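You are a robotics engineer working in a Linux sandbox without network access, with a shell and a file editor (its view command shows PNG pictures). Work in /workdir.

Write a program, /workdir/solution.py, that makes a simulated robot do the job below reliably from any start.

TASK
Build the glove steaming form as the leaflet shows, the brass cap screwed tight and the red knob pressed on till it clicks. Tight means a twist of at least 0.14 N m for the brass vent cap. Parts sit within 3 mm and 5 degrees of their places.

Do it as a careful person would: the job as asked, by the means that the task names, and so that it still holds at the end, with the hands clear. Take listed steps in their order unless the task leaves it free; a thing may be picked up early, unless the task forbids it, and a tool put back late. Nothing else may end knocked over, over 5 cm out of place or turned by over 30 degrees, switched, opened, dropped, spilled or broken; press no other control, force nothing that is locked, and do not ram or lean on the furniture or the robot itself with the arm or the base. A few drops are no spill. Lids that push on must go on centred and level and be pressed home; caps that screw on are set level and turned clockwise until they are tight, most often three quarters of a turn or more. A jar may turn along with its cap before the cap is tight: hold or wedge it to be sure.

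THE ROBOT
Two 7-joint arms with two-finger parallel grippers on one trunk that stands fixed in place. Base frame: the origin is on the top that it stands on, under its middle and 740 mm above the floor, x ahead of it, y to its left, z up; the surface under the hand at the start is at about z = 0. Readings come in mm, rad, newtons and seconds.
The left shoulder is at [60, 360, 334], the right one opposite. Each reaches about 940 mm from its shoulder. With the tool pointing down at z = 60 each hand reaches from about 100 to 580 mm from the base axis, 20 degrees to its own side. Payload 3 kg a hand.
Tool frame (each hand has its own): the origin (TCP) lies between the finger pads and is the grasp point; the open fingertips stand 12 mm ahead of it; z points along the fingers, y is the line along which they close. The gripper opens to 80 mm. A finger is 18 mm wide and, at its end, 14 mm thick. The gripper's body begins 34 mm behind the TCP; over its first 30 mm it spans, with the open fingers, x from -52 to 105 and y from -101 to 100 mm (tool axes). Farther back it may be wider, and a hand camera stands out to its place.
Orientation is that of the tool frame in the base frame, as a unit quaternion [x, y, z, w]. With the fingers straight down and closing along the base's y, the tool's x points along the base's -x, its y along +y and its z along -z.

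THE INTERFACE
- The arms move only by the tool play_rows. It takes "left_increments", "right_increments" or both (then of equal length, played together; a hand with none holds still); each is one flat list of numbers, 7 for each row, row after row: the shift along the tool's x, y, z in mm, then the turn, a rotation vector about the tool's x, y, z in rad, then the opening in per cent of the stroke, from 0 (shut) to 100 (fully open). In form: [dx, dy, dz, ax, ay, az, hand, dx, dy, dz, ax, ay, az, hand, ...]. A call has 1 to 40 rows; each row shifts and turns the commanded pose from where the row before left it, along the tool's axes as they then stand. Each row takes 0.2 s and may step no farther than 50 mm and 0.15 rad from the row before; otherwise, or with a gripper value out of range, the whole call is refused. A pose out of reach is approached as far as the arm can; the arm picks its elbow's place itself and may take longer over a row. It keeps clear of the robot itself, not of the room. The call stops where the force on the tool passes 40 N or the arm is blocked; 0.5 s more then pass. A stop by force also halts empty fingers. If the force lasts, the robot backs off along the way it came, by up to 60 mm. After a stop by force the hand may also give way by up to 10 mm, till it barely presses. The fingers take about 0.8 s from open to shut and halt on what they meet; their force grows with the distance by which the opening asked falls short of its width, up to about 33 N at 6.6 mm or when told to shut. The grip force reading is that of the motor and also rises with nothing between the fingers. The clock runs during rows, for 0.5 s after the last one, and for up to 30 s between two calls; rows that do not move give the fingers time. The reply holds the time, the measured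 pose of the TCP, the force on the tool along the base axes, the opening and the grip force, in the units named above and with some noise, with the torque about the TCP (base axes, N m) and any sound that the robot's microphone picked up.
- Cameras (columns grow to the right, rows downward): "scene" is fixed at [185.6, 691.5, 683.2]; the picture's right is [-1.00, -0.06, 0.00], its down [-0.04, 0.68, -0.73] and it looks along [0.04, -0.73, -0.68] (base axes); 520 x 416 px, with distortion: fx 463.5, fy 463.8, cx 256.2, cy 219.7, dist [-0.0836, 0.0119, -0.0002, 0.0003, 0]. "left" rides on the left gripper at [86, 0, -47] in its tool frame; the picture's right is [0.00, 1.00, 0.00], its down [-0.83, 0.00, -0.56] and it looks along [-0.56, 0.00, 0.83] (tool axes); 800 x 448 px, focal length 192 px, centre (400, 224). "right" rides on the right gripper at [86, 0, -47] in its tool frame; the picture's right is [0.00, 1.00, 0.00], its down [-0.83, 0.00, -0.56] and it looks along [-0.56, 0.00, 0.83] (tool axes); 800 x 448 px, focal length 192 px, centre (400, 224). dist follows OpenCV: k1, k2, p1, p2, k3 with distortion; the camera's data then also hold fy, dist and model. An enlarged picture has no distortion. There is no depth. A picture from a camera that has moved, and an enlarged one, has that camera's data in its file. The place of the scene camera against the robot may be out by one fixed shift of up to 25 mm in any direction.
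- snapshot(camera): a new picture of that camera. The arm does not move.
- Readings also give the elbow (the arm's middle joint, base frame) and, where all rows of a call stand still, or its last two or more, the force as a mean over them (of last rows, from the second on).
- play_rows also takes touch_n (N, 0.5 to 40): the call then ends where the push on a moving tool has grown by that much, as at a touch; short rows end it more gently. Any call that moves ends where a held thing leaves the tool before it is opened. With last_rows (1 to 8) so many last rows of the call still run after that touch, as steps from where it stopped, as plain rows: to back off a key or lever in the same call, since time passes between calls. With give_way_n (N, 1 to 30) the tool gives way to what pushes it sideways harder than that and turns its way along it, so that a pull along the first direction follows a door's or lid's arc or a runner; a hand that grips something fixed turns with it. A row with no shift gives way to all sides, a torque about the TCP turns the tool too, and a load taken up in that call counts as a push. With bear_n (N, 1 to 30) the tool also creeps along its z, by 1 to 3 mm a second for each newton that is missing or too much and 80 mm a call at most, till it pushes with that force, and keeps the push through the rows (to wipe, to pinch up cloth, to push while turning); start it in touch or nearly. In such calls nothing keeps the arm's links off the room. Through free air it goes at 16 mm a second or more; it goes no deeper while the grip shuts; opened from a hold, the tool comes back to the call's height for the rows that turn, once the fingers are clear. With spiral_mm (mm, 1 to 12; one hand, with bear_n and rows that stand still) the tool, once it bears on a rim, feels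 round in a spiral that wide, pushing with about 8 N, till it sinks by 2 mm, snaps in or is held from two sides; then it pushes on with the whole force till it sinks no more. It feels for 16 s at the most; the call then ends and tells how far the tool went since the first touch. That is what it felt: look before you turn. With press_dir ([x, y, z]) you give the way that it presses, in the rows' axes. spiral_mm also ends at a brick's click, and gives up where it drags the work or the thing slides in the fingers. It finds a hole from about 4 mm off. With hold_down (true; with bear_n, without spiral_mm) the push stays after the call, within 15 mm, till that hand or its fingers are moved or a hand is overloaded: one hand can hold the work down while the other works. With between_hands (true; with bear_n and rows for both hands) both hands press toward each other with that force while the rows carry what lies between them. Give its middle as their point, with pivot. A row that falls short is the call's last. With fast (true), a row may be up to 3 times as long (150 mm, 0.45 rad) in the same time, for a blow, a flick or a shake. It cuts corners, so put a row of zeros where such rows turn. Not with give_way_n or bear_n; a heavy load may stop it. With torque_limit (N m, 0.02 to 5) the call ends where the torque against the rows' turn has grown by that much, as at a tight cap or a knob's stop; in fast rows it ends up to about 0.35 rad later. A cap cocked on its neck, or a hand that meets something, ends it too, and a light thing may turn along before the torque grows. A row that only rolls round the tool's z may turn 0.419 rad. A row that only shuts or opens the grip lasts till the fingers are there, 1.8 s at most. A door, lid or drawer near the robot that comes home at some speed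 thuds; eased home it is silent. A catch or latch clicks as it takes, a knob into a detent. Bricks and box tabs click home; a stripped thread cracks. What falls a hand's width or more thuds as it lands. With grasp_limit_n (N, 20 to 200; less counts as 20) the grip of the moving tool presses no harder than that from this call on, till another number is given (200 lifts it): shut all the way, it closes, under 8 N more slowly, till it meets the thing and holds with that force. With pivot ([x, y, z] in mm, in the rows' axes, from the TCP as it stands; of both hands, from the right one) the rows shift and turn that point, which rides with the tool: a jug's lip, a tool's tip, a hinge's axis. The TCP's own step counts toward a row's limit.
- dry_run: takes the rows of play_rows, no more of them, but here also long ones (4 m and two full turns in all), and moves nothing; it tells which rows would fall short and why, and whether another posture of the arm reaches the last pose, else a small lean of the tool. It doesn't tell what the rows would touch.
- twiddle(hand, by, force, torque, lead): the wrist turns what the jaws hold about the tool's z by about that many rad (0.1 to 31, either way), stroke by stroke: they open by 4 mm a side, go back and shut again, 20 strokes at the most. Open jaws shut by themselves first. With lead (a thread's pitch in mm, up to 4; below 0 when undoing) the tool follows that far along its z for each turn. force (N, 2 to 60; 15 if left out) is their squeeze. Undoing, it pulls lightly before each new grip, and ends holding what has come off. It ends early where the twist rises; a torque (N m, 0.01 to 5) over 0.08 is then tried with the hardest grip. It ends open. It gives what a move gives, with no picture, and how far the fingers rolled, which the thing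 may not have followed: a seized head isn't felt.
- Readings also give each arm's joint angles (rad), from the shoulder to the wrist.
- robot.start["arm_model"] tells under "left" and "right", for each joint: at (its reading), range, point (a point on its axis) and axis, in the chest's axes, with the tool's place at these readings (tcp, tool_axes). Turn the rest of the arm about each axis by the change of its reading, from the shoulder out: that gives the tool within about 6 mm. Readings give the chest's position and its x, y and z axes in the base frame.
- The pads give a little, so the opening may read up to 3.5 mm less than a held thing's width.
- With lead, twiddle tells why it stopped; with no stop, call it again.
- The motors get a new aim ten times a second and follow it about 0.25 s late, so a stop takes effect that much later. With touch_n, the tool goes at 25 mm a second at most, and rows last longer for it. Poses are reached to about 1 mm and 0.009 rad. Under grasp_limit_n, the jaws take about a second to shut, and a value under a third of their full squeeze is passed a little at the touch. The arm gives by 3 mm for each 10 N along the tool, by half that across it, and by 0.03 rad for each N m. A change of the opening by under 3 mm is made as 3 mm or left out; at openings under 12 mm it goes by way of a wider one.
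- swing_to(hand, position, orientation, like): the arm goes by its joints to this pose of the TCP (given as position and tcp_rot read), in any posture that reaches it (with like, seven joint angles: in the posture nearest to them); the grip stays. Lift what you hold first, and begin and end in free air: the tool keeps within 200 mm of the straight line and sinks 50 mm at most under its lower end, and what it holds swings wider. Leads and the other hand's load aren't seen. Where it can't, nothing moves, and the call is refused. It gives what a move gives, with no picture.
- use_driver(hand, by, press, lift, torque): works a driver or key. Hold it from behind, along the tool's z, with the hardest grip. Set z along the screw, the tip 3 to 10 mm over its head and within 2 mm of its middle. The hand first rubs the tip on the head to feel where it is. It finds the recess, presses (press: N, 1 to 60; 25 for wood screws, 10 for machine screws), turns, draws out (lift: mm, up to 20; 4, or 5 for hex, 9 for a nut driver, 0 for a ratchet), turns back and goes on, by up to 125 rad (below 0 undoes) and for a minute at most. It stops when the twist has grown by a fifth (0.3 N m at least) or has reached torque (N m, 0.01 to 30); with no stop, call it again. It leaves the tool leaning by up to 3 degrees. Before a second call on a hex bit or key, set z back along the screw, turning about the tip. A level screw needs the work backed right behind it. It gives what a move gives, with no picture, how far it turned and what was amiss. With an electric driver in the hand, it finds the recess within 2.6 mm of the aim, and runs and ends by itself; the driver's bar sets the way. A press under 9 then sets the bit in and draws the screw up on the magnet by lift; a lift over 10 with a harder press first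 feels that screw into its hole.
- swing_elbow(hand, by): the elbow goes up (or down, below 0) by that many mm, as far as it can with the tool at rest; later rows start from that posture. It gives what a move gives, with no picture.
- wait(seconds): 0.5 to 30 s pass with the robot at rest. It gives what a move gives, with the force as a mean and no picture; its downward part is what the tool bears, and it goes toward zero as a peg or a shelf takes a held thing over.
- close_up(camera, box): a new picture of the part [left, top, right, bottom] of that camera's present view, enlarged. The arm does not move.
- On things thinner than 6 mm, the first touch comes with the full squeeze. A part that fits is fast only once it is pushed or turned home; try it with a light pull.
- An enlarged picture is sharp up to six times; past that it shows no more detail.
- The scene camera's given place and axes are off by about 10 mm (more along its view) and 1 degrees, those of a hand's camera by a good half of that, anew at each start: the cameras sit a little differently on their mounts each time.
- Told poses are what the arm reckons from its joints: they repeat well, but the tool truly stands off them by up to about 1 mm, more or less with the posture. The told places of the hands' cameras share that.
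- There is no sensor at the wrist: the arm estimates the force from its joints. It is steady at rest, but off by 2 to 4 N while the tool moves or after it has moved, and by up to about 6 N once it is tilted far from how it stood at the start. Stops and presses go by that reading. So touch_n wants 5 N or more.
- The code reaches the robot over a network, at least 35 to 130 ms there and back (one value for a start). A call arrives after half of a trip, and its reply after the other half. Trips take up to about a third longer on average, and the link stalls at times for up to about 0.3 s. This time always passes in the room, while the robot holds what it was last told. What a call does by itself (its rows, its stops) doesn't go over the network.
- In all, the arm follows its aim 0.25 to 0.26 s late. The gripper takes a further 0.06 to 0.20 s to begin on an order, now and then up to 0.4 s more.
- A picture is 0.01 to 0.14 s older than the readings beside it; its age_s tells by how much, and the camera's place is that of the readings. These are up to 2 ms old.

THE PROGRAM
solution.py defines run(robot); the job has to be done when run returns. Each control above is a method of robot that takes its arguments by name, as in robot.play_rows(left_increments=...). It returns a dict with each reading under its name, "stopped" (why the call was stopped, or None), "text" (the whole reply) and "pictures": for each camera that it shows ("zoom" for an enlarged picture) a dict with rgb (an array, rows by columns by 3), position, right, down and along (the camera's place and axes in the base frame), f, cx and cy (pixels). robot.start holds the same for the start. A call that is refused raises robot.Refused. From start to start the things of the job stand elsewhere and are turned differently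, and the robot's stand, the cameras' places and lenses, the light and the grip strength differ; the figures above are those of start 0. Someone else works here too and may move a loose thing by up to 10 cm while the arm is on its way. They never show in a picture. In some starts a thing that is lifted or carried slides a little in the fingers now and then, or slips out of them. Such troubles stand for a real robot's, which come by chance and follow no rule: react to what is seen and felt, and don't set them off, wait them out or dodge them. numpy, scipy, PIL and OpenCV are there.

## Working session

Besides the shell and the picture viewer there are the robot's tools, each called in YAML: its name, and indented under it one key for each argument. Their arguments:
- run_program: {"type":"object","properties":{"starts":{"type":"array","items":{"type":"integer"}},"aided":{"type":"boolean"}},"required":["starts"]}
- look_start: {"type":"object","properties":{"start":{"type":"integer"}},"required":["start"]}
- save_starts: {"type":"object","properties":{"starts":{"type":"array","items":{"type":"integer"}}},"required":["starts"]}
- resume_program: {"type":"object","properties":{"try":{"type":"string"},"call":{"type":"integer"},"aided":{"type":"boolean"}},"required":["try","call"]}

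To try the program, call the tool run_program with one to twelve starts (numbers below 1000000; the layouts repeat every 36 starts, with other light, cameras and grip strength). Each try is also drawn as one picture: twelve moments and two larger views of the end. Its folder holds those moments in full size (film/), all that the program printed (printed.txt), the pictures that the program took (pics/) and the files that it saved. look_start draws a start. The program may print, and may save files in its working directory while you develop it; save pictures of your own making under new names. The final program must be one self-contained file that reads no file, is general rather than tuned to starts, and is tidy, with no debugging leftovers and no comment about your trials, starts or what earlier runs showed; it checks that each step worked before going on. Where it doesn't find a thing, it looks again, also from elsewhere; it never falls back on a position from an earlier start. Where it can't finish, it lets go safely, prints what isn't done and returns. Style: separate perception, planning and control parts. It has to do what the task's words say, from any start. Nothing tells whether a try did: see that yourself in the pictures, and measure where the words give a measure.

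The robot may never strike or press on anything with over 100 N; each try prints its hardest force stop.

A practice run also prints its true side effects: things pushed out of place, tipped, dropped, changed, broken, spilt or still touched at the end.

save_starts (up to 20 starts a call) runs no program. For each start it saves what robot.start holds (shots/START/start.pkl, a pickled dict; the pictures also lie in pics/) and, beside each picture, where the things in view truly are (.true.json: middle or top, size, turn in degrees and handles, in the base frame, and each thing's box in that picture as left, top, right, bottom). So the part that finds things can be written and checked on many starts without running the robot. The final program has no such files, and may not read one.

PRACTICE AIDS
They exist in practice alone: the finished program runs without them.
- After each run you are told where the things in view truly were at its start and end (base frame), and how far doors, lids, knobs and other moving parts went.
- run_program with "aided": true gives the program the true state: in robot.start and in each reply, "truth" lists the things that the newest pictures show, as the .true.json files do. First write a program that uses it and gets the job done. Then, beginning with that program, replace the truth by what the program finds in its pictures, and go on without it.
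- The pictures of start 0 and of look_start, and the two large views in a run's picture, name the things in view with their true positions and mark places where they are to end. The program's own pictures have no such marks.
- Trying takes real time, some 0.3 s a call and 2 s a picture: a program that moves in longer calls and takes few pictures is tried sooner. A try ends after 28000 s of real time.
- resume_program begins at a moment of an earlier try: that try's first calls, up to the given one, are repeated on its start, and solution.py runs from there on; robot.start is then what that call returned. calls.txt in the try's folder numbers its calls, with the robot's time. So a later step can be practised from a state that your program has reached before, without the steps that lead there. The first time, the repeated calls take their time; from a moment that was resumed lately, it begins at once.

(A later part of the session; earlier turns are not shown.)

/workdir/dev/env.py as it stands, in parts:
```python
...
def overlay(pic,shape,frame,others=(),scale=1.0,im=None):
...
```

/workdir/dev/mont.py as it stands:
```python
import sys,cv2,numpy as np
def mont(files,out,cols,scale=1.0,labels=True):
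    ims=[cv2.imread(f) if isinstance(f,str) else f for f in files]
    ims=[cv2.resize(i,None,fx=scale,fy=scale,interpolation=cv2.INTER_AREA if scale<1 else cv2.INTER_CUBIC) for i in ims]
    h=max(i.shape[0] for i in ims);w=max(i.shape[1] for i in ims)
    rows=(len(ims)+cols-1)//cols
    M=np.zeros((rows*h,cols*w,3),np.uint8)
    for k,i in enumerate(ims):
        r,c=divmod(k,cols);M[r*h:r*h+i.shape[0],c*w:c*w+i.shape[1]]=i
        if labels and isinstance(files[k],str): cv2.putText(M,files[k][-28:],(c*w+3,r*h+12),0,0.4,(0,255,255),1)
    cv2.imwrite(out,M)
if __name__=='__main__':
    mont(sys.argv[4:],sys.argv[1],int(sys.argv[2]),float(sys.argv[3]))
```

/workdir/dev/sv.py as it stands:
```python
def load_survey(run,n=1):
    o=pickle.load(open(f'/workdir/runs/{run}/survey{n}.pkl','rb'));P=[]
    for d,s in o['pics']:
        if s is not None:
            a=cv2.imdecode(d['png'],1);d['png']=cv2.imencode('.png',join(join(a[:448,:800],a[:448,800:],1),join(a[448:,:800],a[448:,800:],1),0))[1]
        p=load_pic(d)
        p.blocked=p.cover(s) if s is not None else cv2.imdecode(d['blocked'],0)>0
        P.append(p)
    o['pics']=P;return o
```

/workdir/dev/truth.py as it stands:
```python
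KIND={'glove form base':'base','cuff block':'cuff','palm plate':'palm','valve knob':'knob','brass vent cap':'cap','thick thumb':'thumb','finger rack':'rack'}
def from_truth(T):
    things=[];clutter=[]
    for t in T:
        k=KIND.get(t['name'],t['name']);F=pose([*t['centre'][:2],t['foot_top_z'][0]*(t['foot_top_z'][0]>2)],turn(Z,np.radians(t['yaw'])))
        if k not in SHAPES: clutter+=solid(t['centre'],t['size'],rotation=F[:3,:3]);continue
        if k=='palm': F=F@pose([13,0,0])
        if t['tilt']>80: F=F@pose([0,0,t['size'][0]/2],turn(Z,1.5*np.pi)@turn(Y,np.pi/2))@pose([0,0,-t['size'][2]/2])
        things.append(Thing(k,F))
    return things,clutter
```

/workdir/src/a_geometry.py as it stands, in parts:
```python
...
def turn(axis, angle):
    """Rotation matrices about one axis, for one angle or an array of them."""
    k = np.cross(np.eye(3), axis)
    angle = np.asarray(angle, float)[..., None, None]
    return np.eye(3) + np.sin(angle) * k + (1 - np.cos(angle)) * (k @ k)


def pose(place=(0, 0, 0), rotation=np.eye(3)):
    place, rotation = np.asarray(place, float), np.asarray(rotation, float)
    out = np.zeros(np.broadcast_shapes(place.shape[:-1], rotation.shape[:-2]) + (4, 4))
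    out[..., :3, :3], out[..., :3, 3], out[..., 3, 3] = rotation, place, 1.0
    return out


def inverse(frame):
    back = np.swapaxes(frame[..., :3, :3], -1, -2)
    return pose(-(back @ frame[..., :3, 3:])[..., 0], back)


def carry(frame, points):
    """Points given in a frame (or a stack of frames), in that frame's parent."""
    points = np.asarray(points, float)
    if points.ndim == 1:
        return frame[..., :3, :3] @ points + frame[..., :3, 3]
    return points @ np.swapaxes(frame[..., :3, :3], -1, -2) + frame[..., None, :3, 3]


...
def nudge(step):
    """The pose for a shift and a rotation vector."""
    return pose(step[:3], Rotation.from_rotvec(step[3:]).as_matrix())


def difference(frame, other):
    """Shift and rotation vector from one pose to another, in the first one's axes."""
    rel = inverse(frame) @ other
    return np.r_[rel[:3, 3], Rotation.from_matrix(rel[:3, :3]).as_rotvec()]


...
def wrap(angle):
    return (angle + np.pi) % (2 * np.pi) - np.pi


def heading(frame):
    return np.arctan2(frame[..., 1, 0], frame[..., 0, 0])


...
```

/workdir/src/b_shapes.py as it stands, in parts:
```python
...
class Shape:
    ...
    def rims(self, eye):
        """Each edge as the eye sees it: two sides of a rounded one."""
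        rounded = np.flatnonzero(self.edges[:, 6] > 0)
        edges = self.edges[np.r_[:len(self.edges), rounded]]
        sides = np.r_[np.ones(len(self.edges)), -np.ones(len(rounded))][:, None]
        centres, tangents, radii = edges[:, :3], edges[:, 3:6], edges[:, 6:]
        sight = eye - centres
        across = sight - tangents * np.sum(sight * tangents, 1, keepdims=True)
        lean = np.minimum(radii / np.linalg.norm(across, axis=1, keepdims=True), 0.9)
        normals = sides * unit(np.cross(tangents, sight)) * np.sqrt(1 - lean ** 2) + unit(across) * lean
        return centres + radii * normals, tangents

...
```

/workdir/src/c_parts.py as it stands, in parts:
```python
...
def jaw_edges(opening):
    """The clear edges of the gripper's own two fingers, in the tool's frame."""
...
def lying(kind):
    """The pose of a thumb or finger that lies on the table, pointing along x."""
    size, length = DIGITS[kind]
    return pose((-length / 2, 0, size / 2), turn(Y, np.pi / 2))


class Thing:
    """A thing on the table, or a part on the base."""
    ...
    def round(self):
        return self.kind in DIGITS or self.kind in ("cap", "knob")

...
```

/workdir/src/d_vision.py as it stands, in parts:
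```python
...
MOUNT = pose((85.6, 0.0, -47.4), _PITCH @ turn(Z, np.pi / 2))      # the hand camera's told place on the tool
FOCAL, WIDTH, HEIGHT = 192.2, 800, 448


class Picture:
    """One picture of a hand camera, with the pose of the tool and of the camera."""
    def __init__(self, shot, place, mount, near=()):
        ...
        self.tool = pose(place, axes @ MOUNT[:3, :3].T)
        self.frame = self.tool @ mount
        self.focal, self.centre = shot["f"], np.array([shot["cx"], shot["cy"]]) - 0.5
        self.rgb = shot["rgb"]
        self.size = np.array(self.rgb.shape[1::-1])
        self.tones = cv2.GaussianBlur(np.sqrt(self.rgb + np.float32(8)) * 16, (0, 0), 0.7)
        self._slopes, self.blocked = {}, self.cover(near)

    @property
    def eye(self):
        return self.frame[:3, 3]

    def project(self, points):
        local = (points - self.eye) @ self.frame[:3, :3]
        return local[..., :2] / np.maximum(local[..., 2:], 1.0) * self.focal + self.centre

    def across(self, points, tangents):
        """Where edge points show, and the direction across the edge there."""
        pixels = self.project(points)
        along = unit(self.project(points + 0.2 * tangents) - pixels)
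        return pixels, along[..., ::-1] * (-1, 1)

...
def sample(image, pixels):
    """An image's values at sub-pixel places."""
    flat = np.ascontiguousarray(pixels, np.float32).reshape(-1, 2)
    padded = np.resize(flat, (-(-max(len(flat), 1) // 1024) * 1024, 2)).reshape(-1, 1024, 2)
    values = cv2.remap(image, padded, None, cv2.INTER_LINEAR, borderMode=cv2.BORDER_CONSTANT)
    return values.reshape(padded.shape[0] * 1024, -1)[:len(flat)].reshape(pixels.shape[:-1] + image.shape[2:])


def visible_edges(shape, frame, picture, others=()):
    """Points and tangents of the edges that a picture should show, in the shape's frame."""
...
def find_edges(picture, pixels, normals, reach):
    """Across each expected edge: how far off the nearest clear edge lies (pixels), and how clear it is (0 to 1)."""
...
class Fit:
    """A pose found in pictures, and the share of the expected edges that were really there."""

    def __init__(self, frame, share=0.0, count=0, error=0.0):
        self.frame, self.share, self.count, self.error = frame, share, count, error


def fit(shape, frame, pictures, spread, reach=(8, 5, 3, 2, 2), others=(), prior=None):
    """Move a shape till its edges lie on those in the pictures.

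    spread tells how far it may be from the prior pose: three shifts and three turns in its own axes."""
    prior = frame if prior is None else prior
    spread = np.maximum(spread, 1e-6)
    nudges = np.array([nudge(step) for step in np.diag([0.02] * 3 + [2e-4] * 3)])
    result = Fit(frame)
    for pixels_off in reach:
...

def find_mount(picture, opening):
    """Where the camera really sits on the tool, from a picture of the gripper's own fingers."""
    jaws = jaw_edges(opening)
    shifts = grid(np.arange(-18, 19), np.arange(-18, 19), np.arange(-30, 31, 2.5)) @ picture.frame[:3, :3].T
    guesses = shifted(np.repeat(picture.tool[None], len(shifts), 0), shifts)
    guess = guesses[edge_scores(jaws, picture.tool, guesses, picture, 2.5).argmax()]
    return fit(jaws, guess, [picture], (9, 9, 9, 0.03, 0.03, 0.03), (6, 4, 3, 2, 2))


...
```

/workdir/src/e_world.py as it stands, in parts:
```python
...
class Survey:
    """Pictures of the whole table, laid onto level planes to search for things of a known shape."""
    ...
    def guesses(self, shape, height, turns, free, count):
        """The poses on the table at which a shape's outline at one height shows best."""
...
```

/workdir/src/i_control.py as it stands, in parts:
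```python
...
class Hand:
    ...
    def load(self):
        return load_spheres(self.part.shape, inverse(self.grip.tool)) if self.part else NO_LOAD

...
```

```bash
cd /workdir; export OMP_NUM_THREADS=1 OPENBLAS_NUM_THREADS=1; python - <<'E'
p='src/b_shapes.py';s=open(p).read()
s=s.replace("lean = np.minimum(radii / np.linalg.norm(across, axis=1, keepdims=True), 0.9)","lean = radii / np.maximum(np.linalg.norm(across, axis=1, keepdims=True), 1.1 * radii + 1e-6)")
open(p,'w').write(s)
p='src/d_vision.py';s=open(p).read()
a=s.index('def fit(shape');b=s.index('def find_mount')
s=s[:a]+'''def measure(shape, frame, picture, reach, others=()):
    """For each edge point: how it would move in the picture with a nudge of the shape and with one of the tool,
    how far off the picture's edge lies, and how clear that is."""
    points, tangents = visible_edges(shape, frame, picture, others)
    pixels, normals = picture.across(carry(frame, points), tangents @ frame[:3, :3].T)
    moves = np.concatenate([frame @ NUDGES, picture.tool @ inverse(NUDGES) @ inverse(picture.tool) @ frame])
    rates = np.sum((picture.project(carry(moves, points)) - pixels) * normals, -1).T / np.tile(NUDGE_SIZES, 2)
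    return (rates, *find_edges(picture, pixels, normals, reach))


def solve(rates, misses, weights, reach, drift, spread):
    """The step that best takes away the misses, heedless of stray ones and held back by a prior."""
    step, spread = np.zeros(len(drift)), np.maximum(spread, 1e-6)
    for width in np.geomspace(reach, max(0.6, reach / 4), 5):
        trusted = rates.T * weights / (1 + ((misses - rates @ step) / width) ** 2) ** 2
        step = np.linalg.solve(trusted @ rates + np.diag(spread ** -2.0), trusted @ misses - drift / spread ** 2)
    return step


def fit(shape, frame, pictures, spread, reach=(8, 5, 3, 2, 2), others=()):
    """Move a shape till its edges lie on those in the pictures.

    spread tells how far it may be from the first pose: three shifts and three turns in its own axes."""
    first, result = frame, Fit(frame)
    for pixels_off in reach:
        measures = [measure(shape, frame, picture, pixels_off, others) for picture in pictures]
        rates, misses, weights = (np.concatenate(each) for each in zip(*measures))
        if len(misses) < 8:
            return Fit(frame)
        step = solve(rates[:, :6], misses, weights, pixels_off, difference(first, frame), spread)
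        frame = frame @ nudge(step)
        good = (np.abs(misses - rates[:, :6] @ step) < 1.3) & (weights > 0.3)
        result = Fit(frame, good.mean(), good.sum())
    return result


def adjust_cameras(things, views):
    """Make the pictures of both cameras agree on the things on the table, and on each gripper's own fingers.

    views gives for each camera the jaws' edges, its picture of them and its pictures of the table.
    The things and the pictures are corrected in place."""
    size = 6 * (len(things) + len(views))
    spread = np.r_[np.tile((9, 9, 0.01, 1e-5, 1e-5, 0.1), len(things)), np.tile((2, 2, 2, 0.02, 0.02, 0.02), len(views))]
    for reach in (9, 6, 4, 2, 2):
        measures = []
        for camera, (jaws, close, pictures) in enumerate(views, len(things)):
            sights = [(index, thing.shape, thing.frame, picture) for index, thing in enumerate(things) for picture in pictures]
            for index, shape, frame, picture in sights + [(None, jaws, close.tool, close)]:
                rates, misses, weights = measure(shape, frame, picture, reach)
                whole = np.zeros((len(misses), size))
                whole[:, 6 * camera:6 * camera + 6] = rates[:, 6:]
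                if index is not None:
                    whole[:, 6 * index:6 * index + 6] = rates[:, :6]
                measures.append((whole, misses, weights))
        steps = solve(*(np.concatenate(each) for each in zip(*measures)), reach, np.zeros(size), spread).reshape(-1, 6)
        for thing, step in zip(things, steps):
            thing.frame = thing.frame @ nudge(step)
        for (_, close, pictures), step in zip(views, steps[len(things):]):
            for picture in [close] + pictures:
                picture.frame = picture.tool @ nudge(step) @ picture.mount


'''+s[b:]
s=s.replace('''    def __init__(self, frame, share=0.0, count=0, error=0.0):
        self.frame, self.share, self.count, self.error = frame, share, count, error
''','''    def __init__(self, frame, share=0.0, count=0):
        self.frame, self.share, self.count = frame, share, count
''')
s=s.replace('''FOCAL, WIDTH, HEIGHT = 192.2, 800, 448
''','''FOCAL, WIDTH, HEIGHT = 192.2, 800, 448
NUDGE_SIZES = np.array([0.02] * 3 + [2e-4] * 3)
NUDGES = np.array([nudge(step) for step in np.diag(NUDGE_SIZES)])
''')
s=s.replace('''    def project(self, points):''','''    @property
    def mount(self):
        return inverse(self.tool) @ self.frame

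    def project(self, points):''',1)
open(p,'w').write(s)
E
ls runs/024_start3 | head; ls runs/024_start3/pics | head -8; cat runs/024_start3/pics/$(ls runs/024_start3/pics | grep json | sed -n 5p) | head -c 900
```

```text
calls.txt
film
film.png
log.txt
pics
printed.txt
s001.pkl
s002.pkl
s003.pkl
s004.pkl
000_left.json
000_left.png
000_right.json
000_right.png
000_scene.json
000_scene.png
003_zoom.json
003_zoom.png
{"position": [495.5, -171.3, 446.8], "right": [-0.0011, 1.0, -0.0006], "down": [0.8266, 0.0012, 0.5627], "along": [0.5627, 0.0, -0.8266], "f": 403.6, "cx": 399.0, "cy": -22.3, "age_s": 0.043}
```

```bash
cd /workdir; export OMP_NUM_THREADS=1 OPENBLAS_NUM_THREADS=1; cat >> dev/sv.py <<'E'
import json
def load_views(run,o):
    V=[]
    for n,sel in((3,lambda p:p.eye[1]>-100),(4,lambda p:p.eye[1]<=-100)):
        P=[p for p in o['pics'] if sel(p)];j=json.load(open(f'/workdir/runs/{run}/pics/{n:03d}_zoom.json'));j['rgb']=cv2.imread(f'/workdir/runs/{run}/pics/{n:03d}_zoom.png')[...,::-1].copy()
        V.append((jaw_edges(80),Picture(j,np.zeros(3),P[0].mount),P))
    return V
E
cat > dev/t_cal3.py <<'E'
exec(open('/workdir/dev/env.py').read());exec(open('/workdir/dev/sv.py').read());exec(open('/workdir/dev/truth.py').read())
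for run in sys.argv[2:]:
    o=load_survey(run,1);T,_=from_truth(o['truth']);V=load_views(run,o)
    sh=None
    for t in T:
        if t.kind=='leaflet': continue
        s=t.shape.at(t.frame);sh=s if sh is None else sh+s
    def err():
        out=[]
        for p in o['pics']:
            loc=sh.at(inverse(p.frame));f=fit(loc,p.frame,[p],(.3,.3,.3,.02,.02,.02),(12,8,5,3,2,2));out.append(np.linalg.norm(difference(p.frame,f.frame)[3:])*57.3)
        return np.array(out)
    e=err();U=[Thing(t.kind,t.frame@nudge([2,-2,0,0,0,0])) for t in T if t.kind in sys.argv[1].split(',')]
    m=[v[1].mount for v in V];t0=time.time();adjust_cameras(U,V)
    print(run,e,'->',err(),[difference(a,v[1].mount)[:3] for a,v in zip(m,V)],round(time.time()-t0,1))
E
python dev/t_cal3.py base,rack,cuff,palm,cap,knob 024_start{0,1,3,4,6,7,8,9};python dev/t_cal3.py base,rack 024_start{0,1,3,9}
```

```text
024_start0 [0.1  0.07 0.24 0.29] -> [0.07 0.07 0.1  0.16] [array([-0.  , -0.01,  0.03]), array([0.64, 0.04, 0.03])] 0.5
024_start1 [0.56 0.57 0.32 0.24] -> [0.06 0.05 0.12 0.07] [array([-0.68, -0.84,  0.38]), array([ 0.54, -0.27,  0.14])] 0.5
024_start3 [0.41 0.39 0.77 0.77] -> [0.27 0.19 0.17 0.14] [array([-0.8 , -0.15,  0.08]), array([ 1.57, -0.14,  0.06])] 0.5
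024_start4 [0.11 0.17 0.21 0.2 ] -> [0.11 0.13 0.07 0.14] [array([-0.07, -0.17,  0.24]), array([0.43, 0.02, 0.09])] 0.5
024_start6 [0.14 0.18 0.34 0.32] -> [0.08 0.11 0.09 0.12] [array([-0.26, -0.34,  0.22]), array([ 0.72, -0.12,  0.06])] 0.4
024_start7 [0.32 0.3  0.28 0.25] -> [0.09 0.05 0.03 0.11] [array([ 0.05, -0.43,  0.46]), array([ 0.57, -0.22,  0.18])] 0.4
024_start8 [0.16 0.12 0.31 0.28] -> [0.03 0.05 0.07 0.05] [array([-0.1 , -0.15,  0.11]), array([ 0.71,  0.04, -0.04])] 0.5
024_start9 [0.12 0.21 0.67 0.74] -> [0.14 0.23 0.39 0.45] [array([ 0.11,  0.01, -0.08]), array([-0.22, -0.53,  0.39])] 0.4
024_start0 [0.1  0.07 0.24 0.29] -> [0.1  0.08 0.15 0.17] [array([ 0.01,  0.02, -0.  ]), array([ 0.75,  0.08, -0.02])] 0.4
024_start1 [0.56 0.57 0.32 0.24] -> [0.07 0.06 0.1  0.09] [array([-0.67, -0.81,  0.4 ]), array([ 0.6 , -0.21,  0.12])] 0.4
024_start3 [0.41 0.39 0.77 0.77] -> [0.33 0.25 0.2  0.13] [array([-0.75, -0.04, -0.  ]), array([ 1.62, -0.02,  0.01])] 0.4
024_start9 [0.12 0.21 0.67 0.74] -> [0.14 0.23 0.55 0.63] [array([-0.04, -0.04, -0.03]), array([-0.69, -0.41,  0.21])] 0.3
```

```bash
cd /workdir; export OMP_NUM_THREADS=1 OPENBLAS_NUM_THREADS=1; cat > dev/t_gs2.py <<'E'
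exec(open('/workdir/dev/env.py').read());exec(open('/workdir/dev/sv.py').read());exec(open('/workdir/dev/truth.py').read())
r=np.radians
for run in sys.argv[1:]:
    o=load_survey(run,1);T,_=from_truth(o['truth']);V=load_views(run,o);adjust_cameras([Thing(t.kind,t.frame) for t in T if t.kind in('base','rack','cuff','palm')],V)
    t=time.time();S=Survey(o['pics']);print(run,end=': ')
    big=[s for x in T if x.kind in('base','rack','leaflet') for s in x.solids]
    for kind,rest,h,turns in [('base',UPRIGHT,22,r(np.arange(0,180,4))),('rack',UPRIGHT,22,r(np.arange(0,180,3))),('leaflet',UPRIGHT,0,r(np.arange(-135,-44,1.5))),('cuff',UPRIGHT,45,r(np.arange(0,180,10))),('palm',UPRIGHT,82,r(np.arange(0,180,6))),('cap',UPRIGHT,15,[0]),('knob',UPRIGHT,17,[0]),('short finger',UPRIGHT,54.5,[0]),('thumb',lying('thumb'),11,r(np.arange(0,360,10)))]:
        sh=SHAPES[kind].at(rest);G=S.guesses(sh,h,turns,S.top,4);tr=[x for x in T if x.kind==kind]
        F=[fit(sh,g@pose(rotation=turn(Z,a)),o['pics'],(40 if kind=='leaflet' else 4,4,0,0,0,.05*(len(turns)>1)),(6,3,2)) for s,g in G for a in ([0,np.pi] if kind in('base','cuff','palm') else [0])]
        ok=np.array([np.linalg.norm((f.frame@rest)[:2,3]-tr[0].frame[:2,3])<6 and (kind not in('base','cuff','palm') or abs(wrap(heading(f.frame)-heading(tr[0].frame)))<.2) for f in F]) if tr else np.zeros(len(F),bool)
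        sc=np.array([f.share for f in F])
        print(f"{kind[:4]} {sc[ok].max() if ok.any() else -1:.2f}/{sc[~ok].max():.2f}",end=' | ')
    print(round(time.time()-t,1))
    for x in T:
        if x.kind in('cap','knob','short finger','thumb') and 0: print('   ',x.kind,[sample(hh,p.project(x.middle*[1,1,0]+[0,0,carry(x.frame,x.shape.edges[:,:3])[:,2].max()])[None])[0] for p,hh in zip(S.pictures,S.hues)])
E
python dev/t_gs2.py 022_start2 023_start5 024_start{0,1,3,4,6,7,8,9}
```

```text
022_start2: base 0.88/0.23 | rack 0.90/0.31 | leaf -1.00/0.34 | cuff 0.99/0.70 | palm 0.78/0.62 | cap 0.94/0.58 | knob 0.91/0.41 | shor 0.82/0.52 | thum 0.77/0.36 | 3.5
023_start5: base 0.90/0.23 | rack 0.89/0.37 | leaf 0.62/0.47 | cuff 0.99/0.72 | palm 0.81/0.68 | cap 0.91/0.54 | knob 0.84/0.51 | shor 0.67/0.39 | thum 0.57/0.36 | 3.4
024_start0: base 0.91/0.25 | rack 0.87/0.33 | leaf -1.00/0.46 | cuff 0.97/0.68 | palm 0.82/0.62 | cap 0.88/0.47 | knob 0.84/0.49 | shor 0.79/0.34 | thum 0.82/0.38 | 3.4
024_start1: base 0.91/0.23 | rack 0.92/0.37 | leaf -1.00/0.31 | cuff 0.97/0.70 | palm 0.81/0.63 | cap 0.89/0.43 | knob 0.83/0.44 | shor 0.68/0.52 | thum 0.67/0.38 | 3.3
024_start3: base 0.87/0.19 | rack 0.87/0.28 | leaf -1.00/0.52 | cuff 0.97/0.67 | palm 0.84/0.68 | cap 0.88/0.40 | knob 0.80/0.48 | shor 0.80/0.21 | thum 0.83/0.42 | 3.4
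024_start4: base 0.91/0.33 | rack 0.90/0.50 | leaf 0.56/0.35 | cuff 0.97/0.66 | palm 0.78/0.63 | cap 0.84/0.47 | knob 0.77/0.47 | shor 0.80/0.27 | thum 0.78/0.46 | 3.4
024_start6: base 0.87/0.24 | rack 0.93/0.32 | leaf -1.00/0.77 | cuff 0.98/0.66 | palm 0.75/0.59 | cap 0.88/0.55 | knob 0.85/0.45 | shor 0.77/0.66 | thum 0.62/0.35 | 3.4
024_start7: base 0.93/0.25 | rack 0.91/0.30 | leaf 0.58/0.44 | cuff 1.00/0.68 | palm 0.85/0.69 | cap 0.88/0.44 | knob 0.90/0.50 | shor 0.70/0.29 | thum 0.87/0.42 | 3.2
024_start8: base 0.89/0.25 | rack 0.88/0.32 | leaf -1.00/0.60 | cuff 0.98/0.71 | palm 0.78/0.60 | cap 0.91/0.46 | knob 0.81/0.37 | shor 0.87/0.62 | thum 0.82/0.40 | 3.3
024_start9: base 0.89/0.26 | rack 0.53/0.46 | leaf -1.00/0.48 | cuff 0.71/0.55 | palm 0.65/0.54 | cap 0.89/0.53 | knob 0.68/0.51 | shor 0.72/0.42 | thum 0.76/0.35 | 3.3
```

```bash
cd /workdir; export OMP_NUM_THREADS=1 OPENBLAS_NUM_THREADS=1; cat > dev/t_ov.py <<'E'
exec(open('/workdir/dev/env.py').read());exec(open('/workdir/dev/sv.py').read());exec(open('/workdir/dev/truth.py').read())
run=sys.argv[1]
o=load_survey(run,1);T,_=from_truth(o['truth']);V=load_views(run,o);U=[Thing(t.kind,t.frame) for t in T if t.kind in('base','rack','cuff','palm')];adjust_cameras(U,V)
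print([(u.kind,difference([t for t in T if t.kind==u.kind][0].frame,u.frame)[:2]) for u in U])
ims=[]
for p in o['pics']:
    im=None
    for t in U+[t for t in T if t.kind=='leaflet']: im=overlay(p,t.shape,t.frame,scale=.6,im=im)
    ims.append(im)
mont(ims,'dev/m.png',2)
E
python dev/t_ov.py 024_start9
```

```text
[('base', array([0.02, 0.98])), ('cuff', array([-1.07, -1.28])), ('palm', array([0.02, 0.66])), ('rack', array([ 0.71, -0.36]))]
```

View /workdir/dev/m.png

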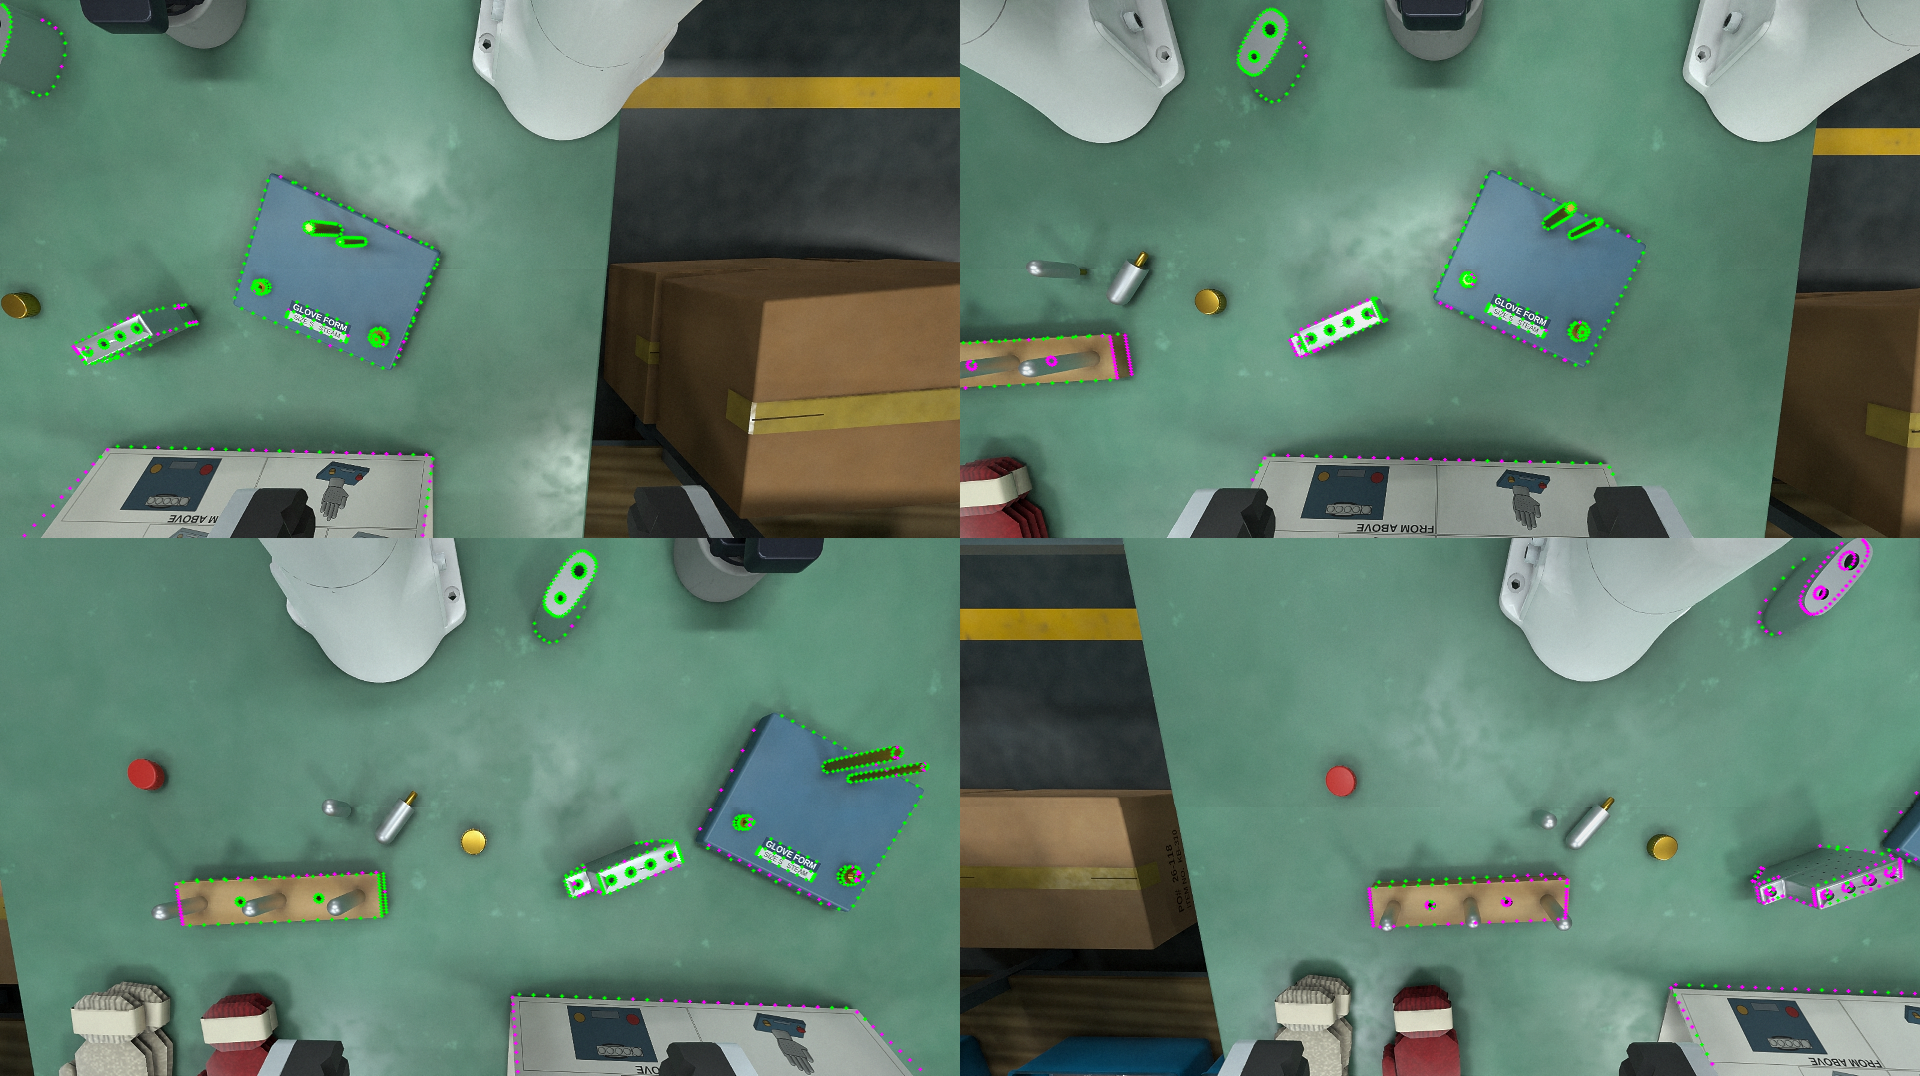

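```bash
cd /workdir; export OMP_NUM_THREADS=1 OPENBLAS_NUM_THREADS=1; cat > dev/t_cal4.py <<'E'
exec(open('/workdir/dev/env.py').read());exec(open('/workdir/dev/sv.py').read());exec(open('/workdir/dev/truth.py').read())
for run in sys.argv[1:]:
    o=load_survey(run,1);T,_=from_truth(o['truth']);print(run)
    sh=None
    for t in T:
        if t.kind=='leaflet': continue
        s=t.shape.at(t.frame);sh=s if sh is None else sh+s
    for p in o['pics']:
        m0=p.frame.copy();f0=p.focal
        for reach in (16,12,8,5,3,2,2):
            r,m,w=measure(sh,np.eye(4),p,reach);pts,tan=visible_edges(sh,np.eye(4),p);px,n=p.across(pts,tan)
            r=np.c_[r[:,6:],np.sum((px-p.centre)*n,1)]
            st=solve(r,m,w,reach,np.zeros(7),np.array([.5,.5,.5,.02,.02,.02,.01]));p.frame=p.tool@nudge(st[:6])@p.mount;p.focal*=1+st[6]
        print('  ',p.eye.round(),difference(m0,p.frame)*[1,1,1,57.3,57.3,57.3],f'f {f0/3.5:.2f} x{p.focal/f0:.4f}',((abs(m)<1.3)&(w>.3)).mean().round(2))
E
python dev/t_cal4.py 024_start{9,3,8}; grep -o '"f": [0-9.]*' runs/024_start{9,3,8}/pics/000_{left,right}.json
```

```text
024_start9
   [231. 272. 473.] [ 0.2  -0.15  0.97 -0.07 -0.2  -0.02] f 192.17 x1.0033 0.9
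   [301.   3. 473.] [ 2.09 -0.67 -0.25 -0.18 -0.3  -0.07] f 192.17 x1.0030 0.86
   [ 297. -245.  474.] [ 0.75 -0.37  0.34 -0.66 -0.16 -0.02] f 192.17 x1.0036 0.86
   [ 218. -506.  473.] [-0.38  0.07  1.69 -0.53 -0.26 -0.22] f 192.17 x1.0020 0.85
024_start3
   [233. 271. 472.] [-0.24  0.68 -0.38 -0.21  0.18 -0.04] f 192.17 x1.0049 0.8
   [303.  -1. 473.] [-1.05 -0.13 -1.97 -0.25  0.38 -0.07] f 192.17 x1.0059 0.86
   [ 304. -241.  475.] [ 1.32  0.48 -0.57 -0.1  -0.66  0.44] f 192.17 x1.0035 0.79
   [ 223. -499.  476.] [ 4.29  0.45 -1.21 -0.01 -1.08  0.37] f 192.17 x0.9986 0.82
024_start8
   [231. 272. 466.] [-0.32  1.03  0.13  0.02 -0.03  0.1 ] f 192.17 x1.0045 0.86
   [300.   1. 467.] [-0.07  0.78 -0.14 -0.02  0.02  0.05] f 192.17 x1.0025 0.86
   [ 294. -240.  470.] [ 1.38  0.56  0.29  0.03 -0.36  0.16] f 192.17 x0.9986 0.88
   [ 215. -502.  470.] [ 1.17  1.69  0.5   0.14 -0.32  0.12] f 192.17 x0.9987 0.91
runs/024_start9/pics/000_left.json:"f": 192.2
runs/024_start9/pics/000_right.json:"f": 192.2
runs/024_start3/pics/000_left.json:"f": 192.2
runs/024_start3/pics/000_right.json:"f": 192.2
runs/024_start8/pics/000_left.json:"f": 192.2
runs/024_start8/pics/000_right.json:"f": 192.2
```

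```bash
cd /workdir; export OMP_NUM_THREADS=1 OPENBLAS_NUM_THREADS=1; python - <<'E'
p='src/d_vision.py';s=open(p).read()
a=s.index('def adjust_cameras');b=s.index('def find_mount')
s=s[:a]+'''def adjust_cameras(things, views):
    """Correct the things' poses and the cameras' places, so that all pictures agree.

    views gives for each camera its picture of the gripper's open fingers and its pictures of the table.
    Those share the camera's error on its mount, and each has a small one of its own."""
    unknowns = things + [picture for close, pictures in views for picture in [close] + pictures]
    spread = [(9, 9, 0, 0, 0, 0.1)] * len(things)
    sights = []
    for close, pictures in views:
        spread += [(2, 2, 2, 0.02, 0.02, 0.02)] + [(0.1, 0.1, 0.1, 2e-4, 2e-4, 2e-4)] * len(pictures)
        sights += [(None, close, close)] + [(thing, picture, close) for thing in things for picture in pictures]
    drift = np.zeros((len(unknowns), 6))
    for reach in (14, 10, 7, 5, 3, 2, 2):
        measures = []
        for thing, picture, close in sights:
            shape, frame = (thing.shape, thing.frame) if thing else (jaw_edges(80.0), close.tool)
            rates, misses, weights = measure(shape, frame, picture, reach)
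            whole = np.zeros((len(misses), len(unknowns), 6))
            whole[:, unknowns.index(close)] = whole[:, unknowns.index(picture)] = rates[:, 6:]
            if thing:
                whole[:, unknowns.index(thing)] = rates[:, :6]
            measures.append((whole.reshape(-1, drift.size), misses, weights))
        steps = solve(*map(np.concatenate, zip(*measures)), reach, drift.ravel(), np.ravel(spread)).reshape(-1, 6)
        drift += steps
        for thing, step in zip(things, steps):
            thing.frame = thing.frame @ nudge(step)
        for close, pictures in views:
            for picture in [close] + pictures:
                step = steps[unknowns.index(close)] + (picture is not close) * steps[unknowns.index(picture)]
                picture.frame = picture.tool @ nudge(step) @ picture.mount


'''+s[b:]
s=s.replace("rates, misses, weights = (np.concatenate(each) for each in zip(*measures))","rates, misses, weights = map(np.concatenate, zip(*measures))")
open(p,'w').write(s)
E
sed -i 's/V.append((jaw_edges(80),Picture(j,np.zeros(3),P\[0\].mount),P))/V.append((Picture(j,np.zeros(3),P[0].mount),P))/' dev/sv.py; sed -i 's/v\[1\].mount/v[0].mount/g' dev/t_cal3.py
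python dev/t_cal3.py base,rack,cuff,palm,cap,knob 024_start{0,1,3,4,6,7,8,9} | cut -c1-70;python dev/t_gs2.py 024_start{1,3,9}
```

```text
024_start0 [0.1  0.07 0.24 0.29] -> [0.08 0.06 0.1  0.14] [array([0.03
024_start1 [0.56 0.57 0.32 0.24] -> [0.07 0.06 0.1  0.05] [array([-0.6
024_start3 [0.41 0.39 0.77 0.77] -> [0.24 0.16 0.14 0.12] [array([-0.8
024_start4 [0.11 0.17 0.21 0.2 ] -> [0.09 0.11 0.06 0.13] [array([-0.0
024_start6 [0.14 0.18 0.34 0.32] -> [0.06 0.06 0.08 0.11] [array([-0.1
024_start7 [0.32 0.3  0.28 0.25] -> [0.07 0.06 0.03 0.08] [array([ 0.0
024_start8 [0.16 0.12 0.31 0.28] -> [0.05 0.04 0.07 0.03] [array([-0.1
024_start9 [0.12 0.21 0.67 0.74] -> [0.09 0.11 0.13 0.11] [array([ 0.0
024_start1: base 0.90/0.22 | rack 0.93/0.37 | leaf -1.00/0.29 | cuff 0.97/0.70 | palm 0.81/0.64 | cap 0.92/0.44 | knob 0.86/0.46 | shor 0.68/0.49 | thum 0.78/0.38 | 3.6
024_start3: base 0.87/0.19 | rack 0.86/0.30 | leaf -1.00/0.52 | cuff 0.96/0.66 | palm 0.85/0.67 | cap 0.88/0.44 | knob 0.80/0.43 | shor 0.82/0.25 | thum 0.82/0.42 | 3.7
024_start9: base 0.88/0.28 | rack 0.81/0.48 | leaf -1.00/0.67 | cuff 0.95/0.72 | palm 0.69/0.59 | cap 0.92/0.53 | knob 0.84/0.52 | shor 0.83/0.42 | thum 0.87/0.37 | 3.6
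```

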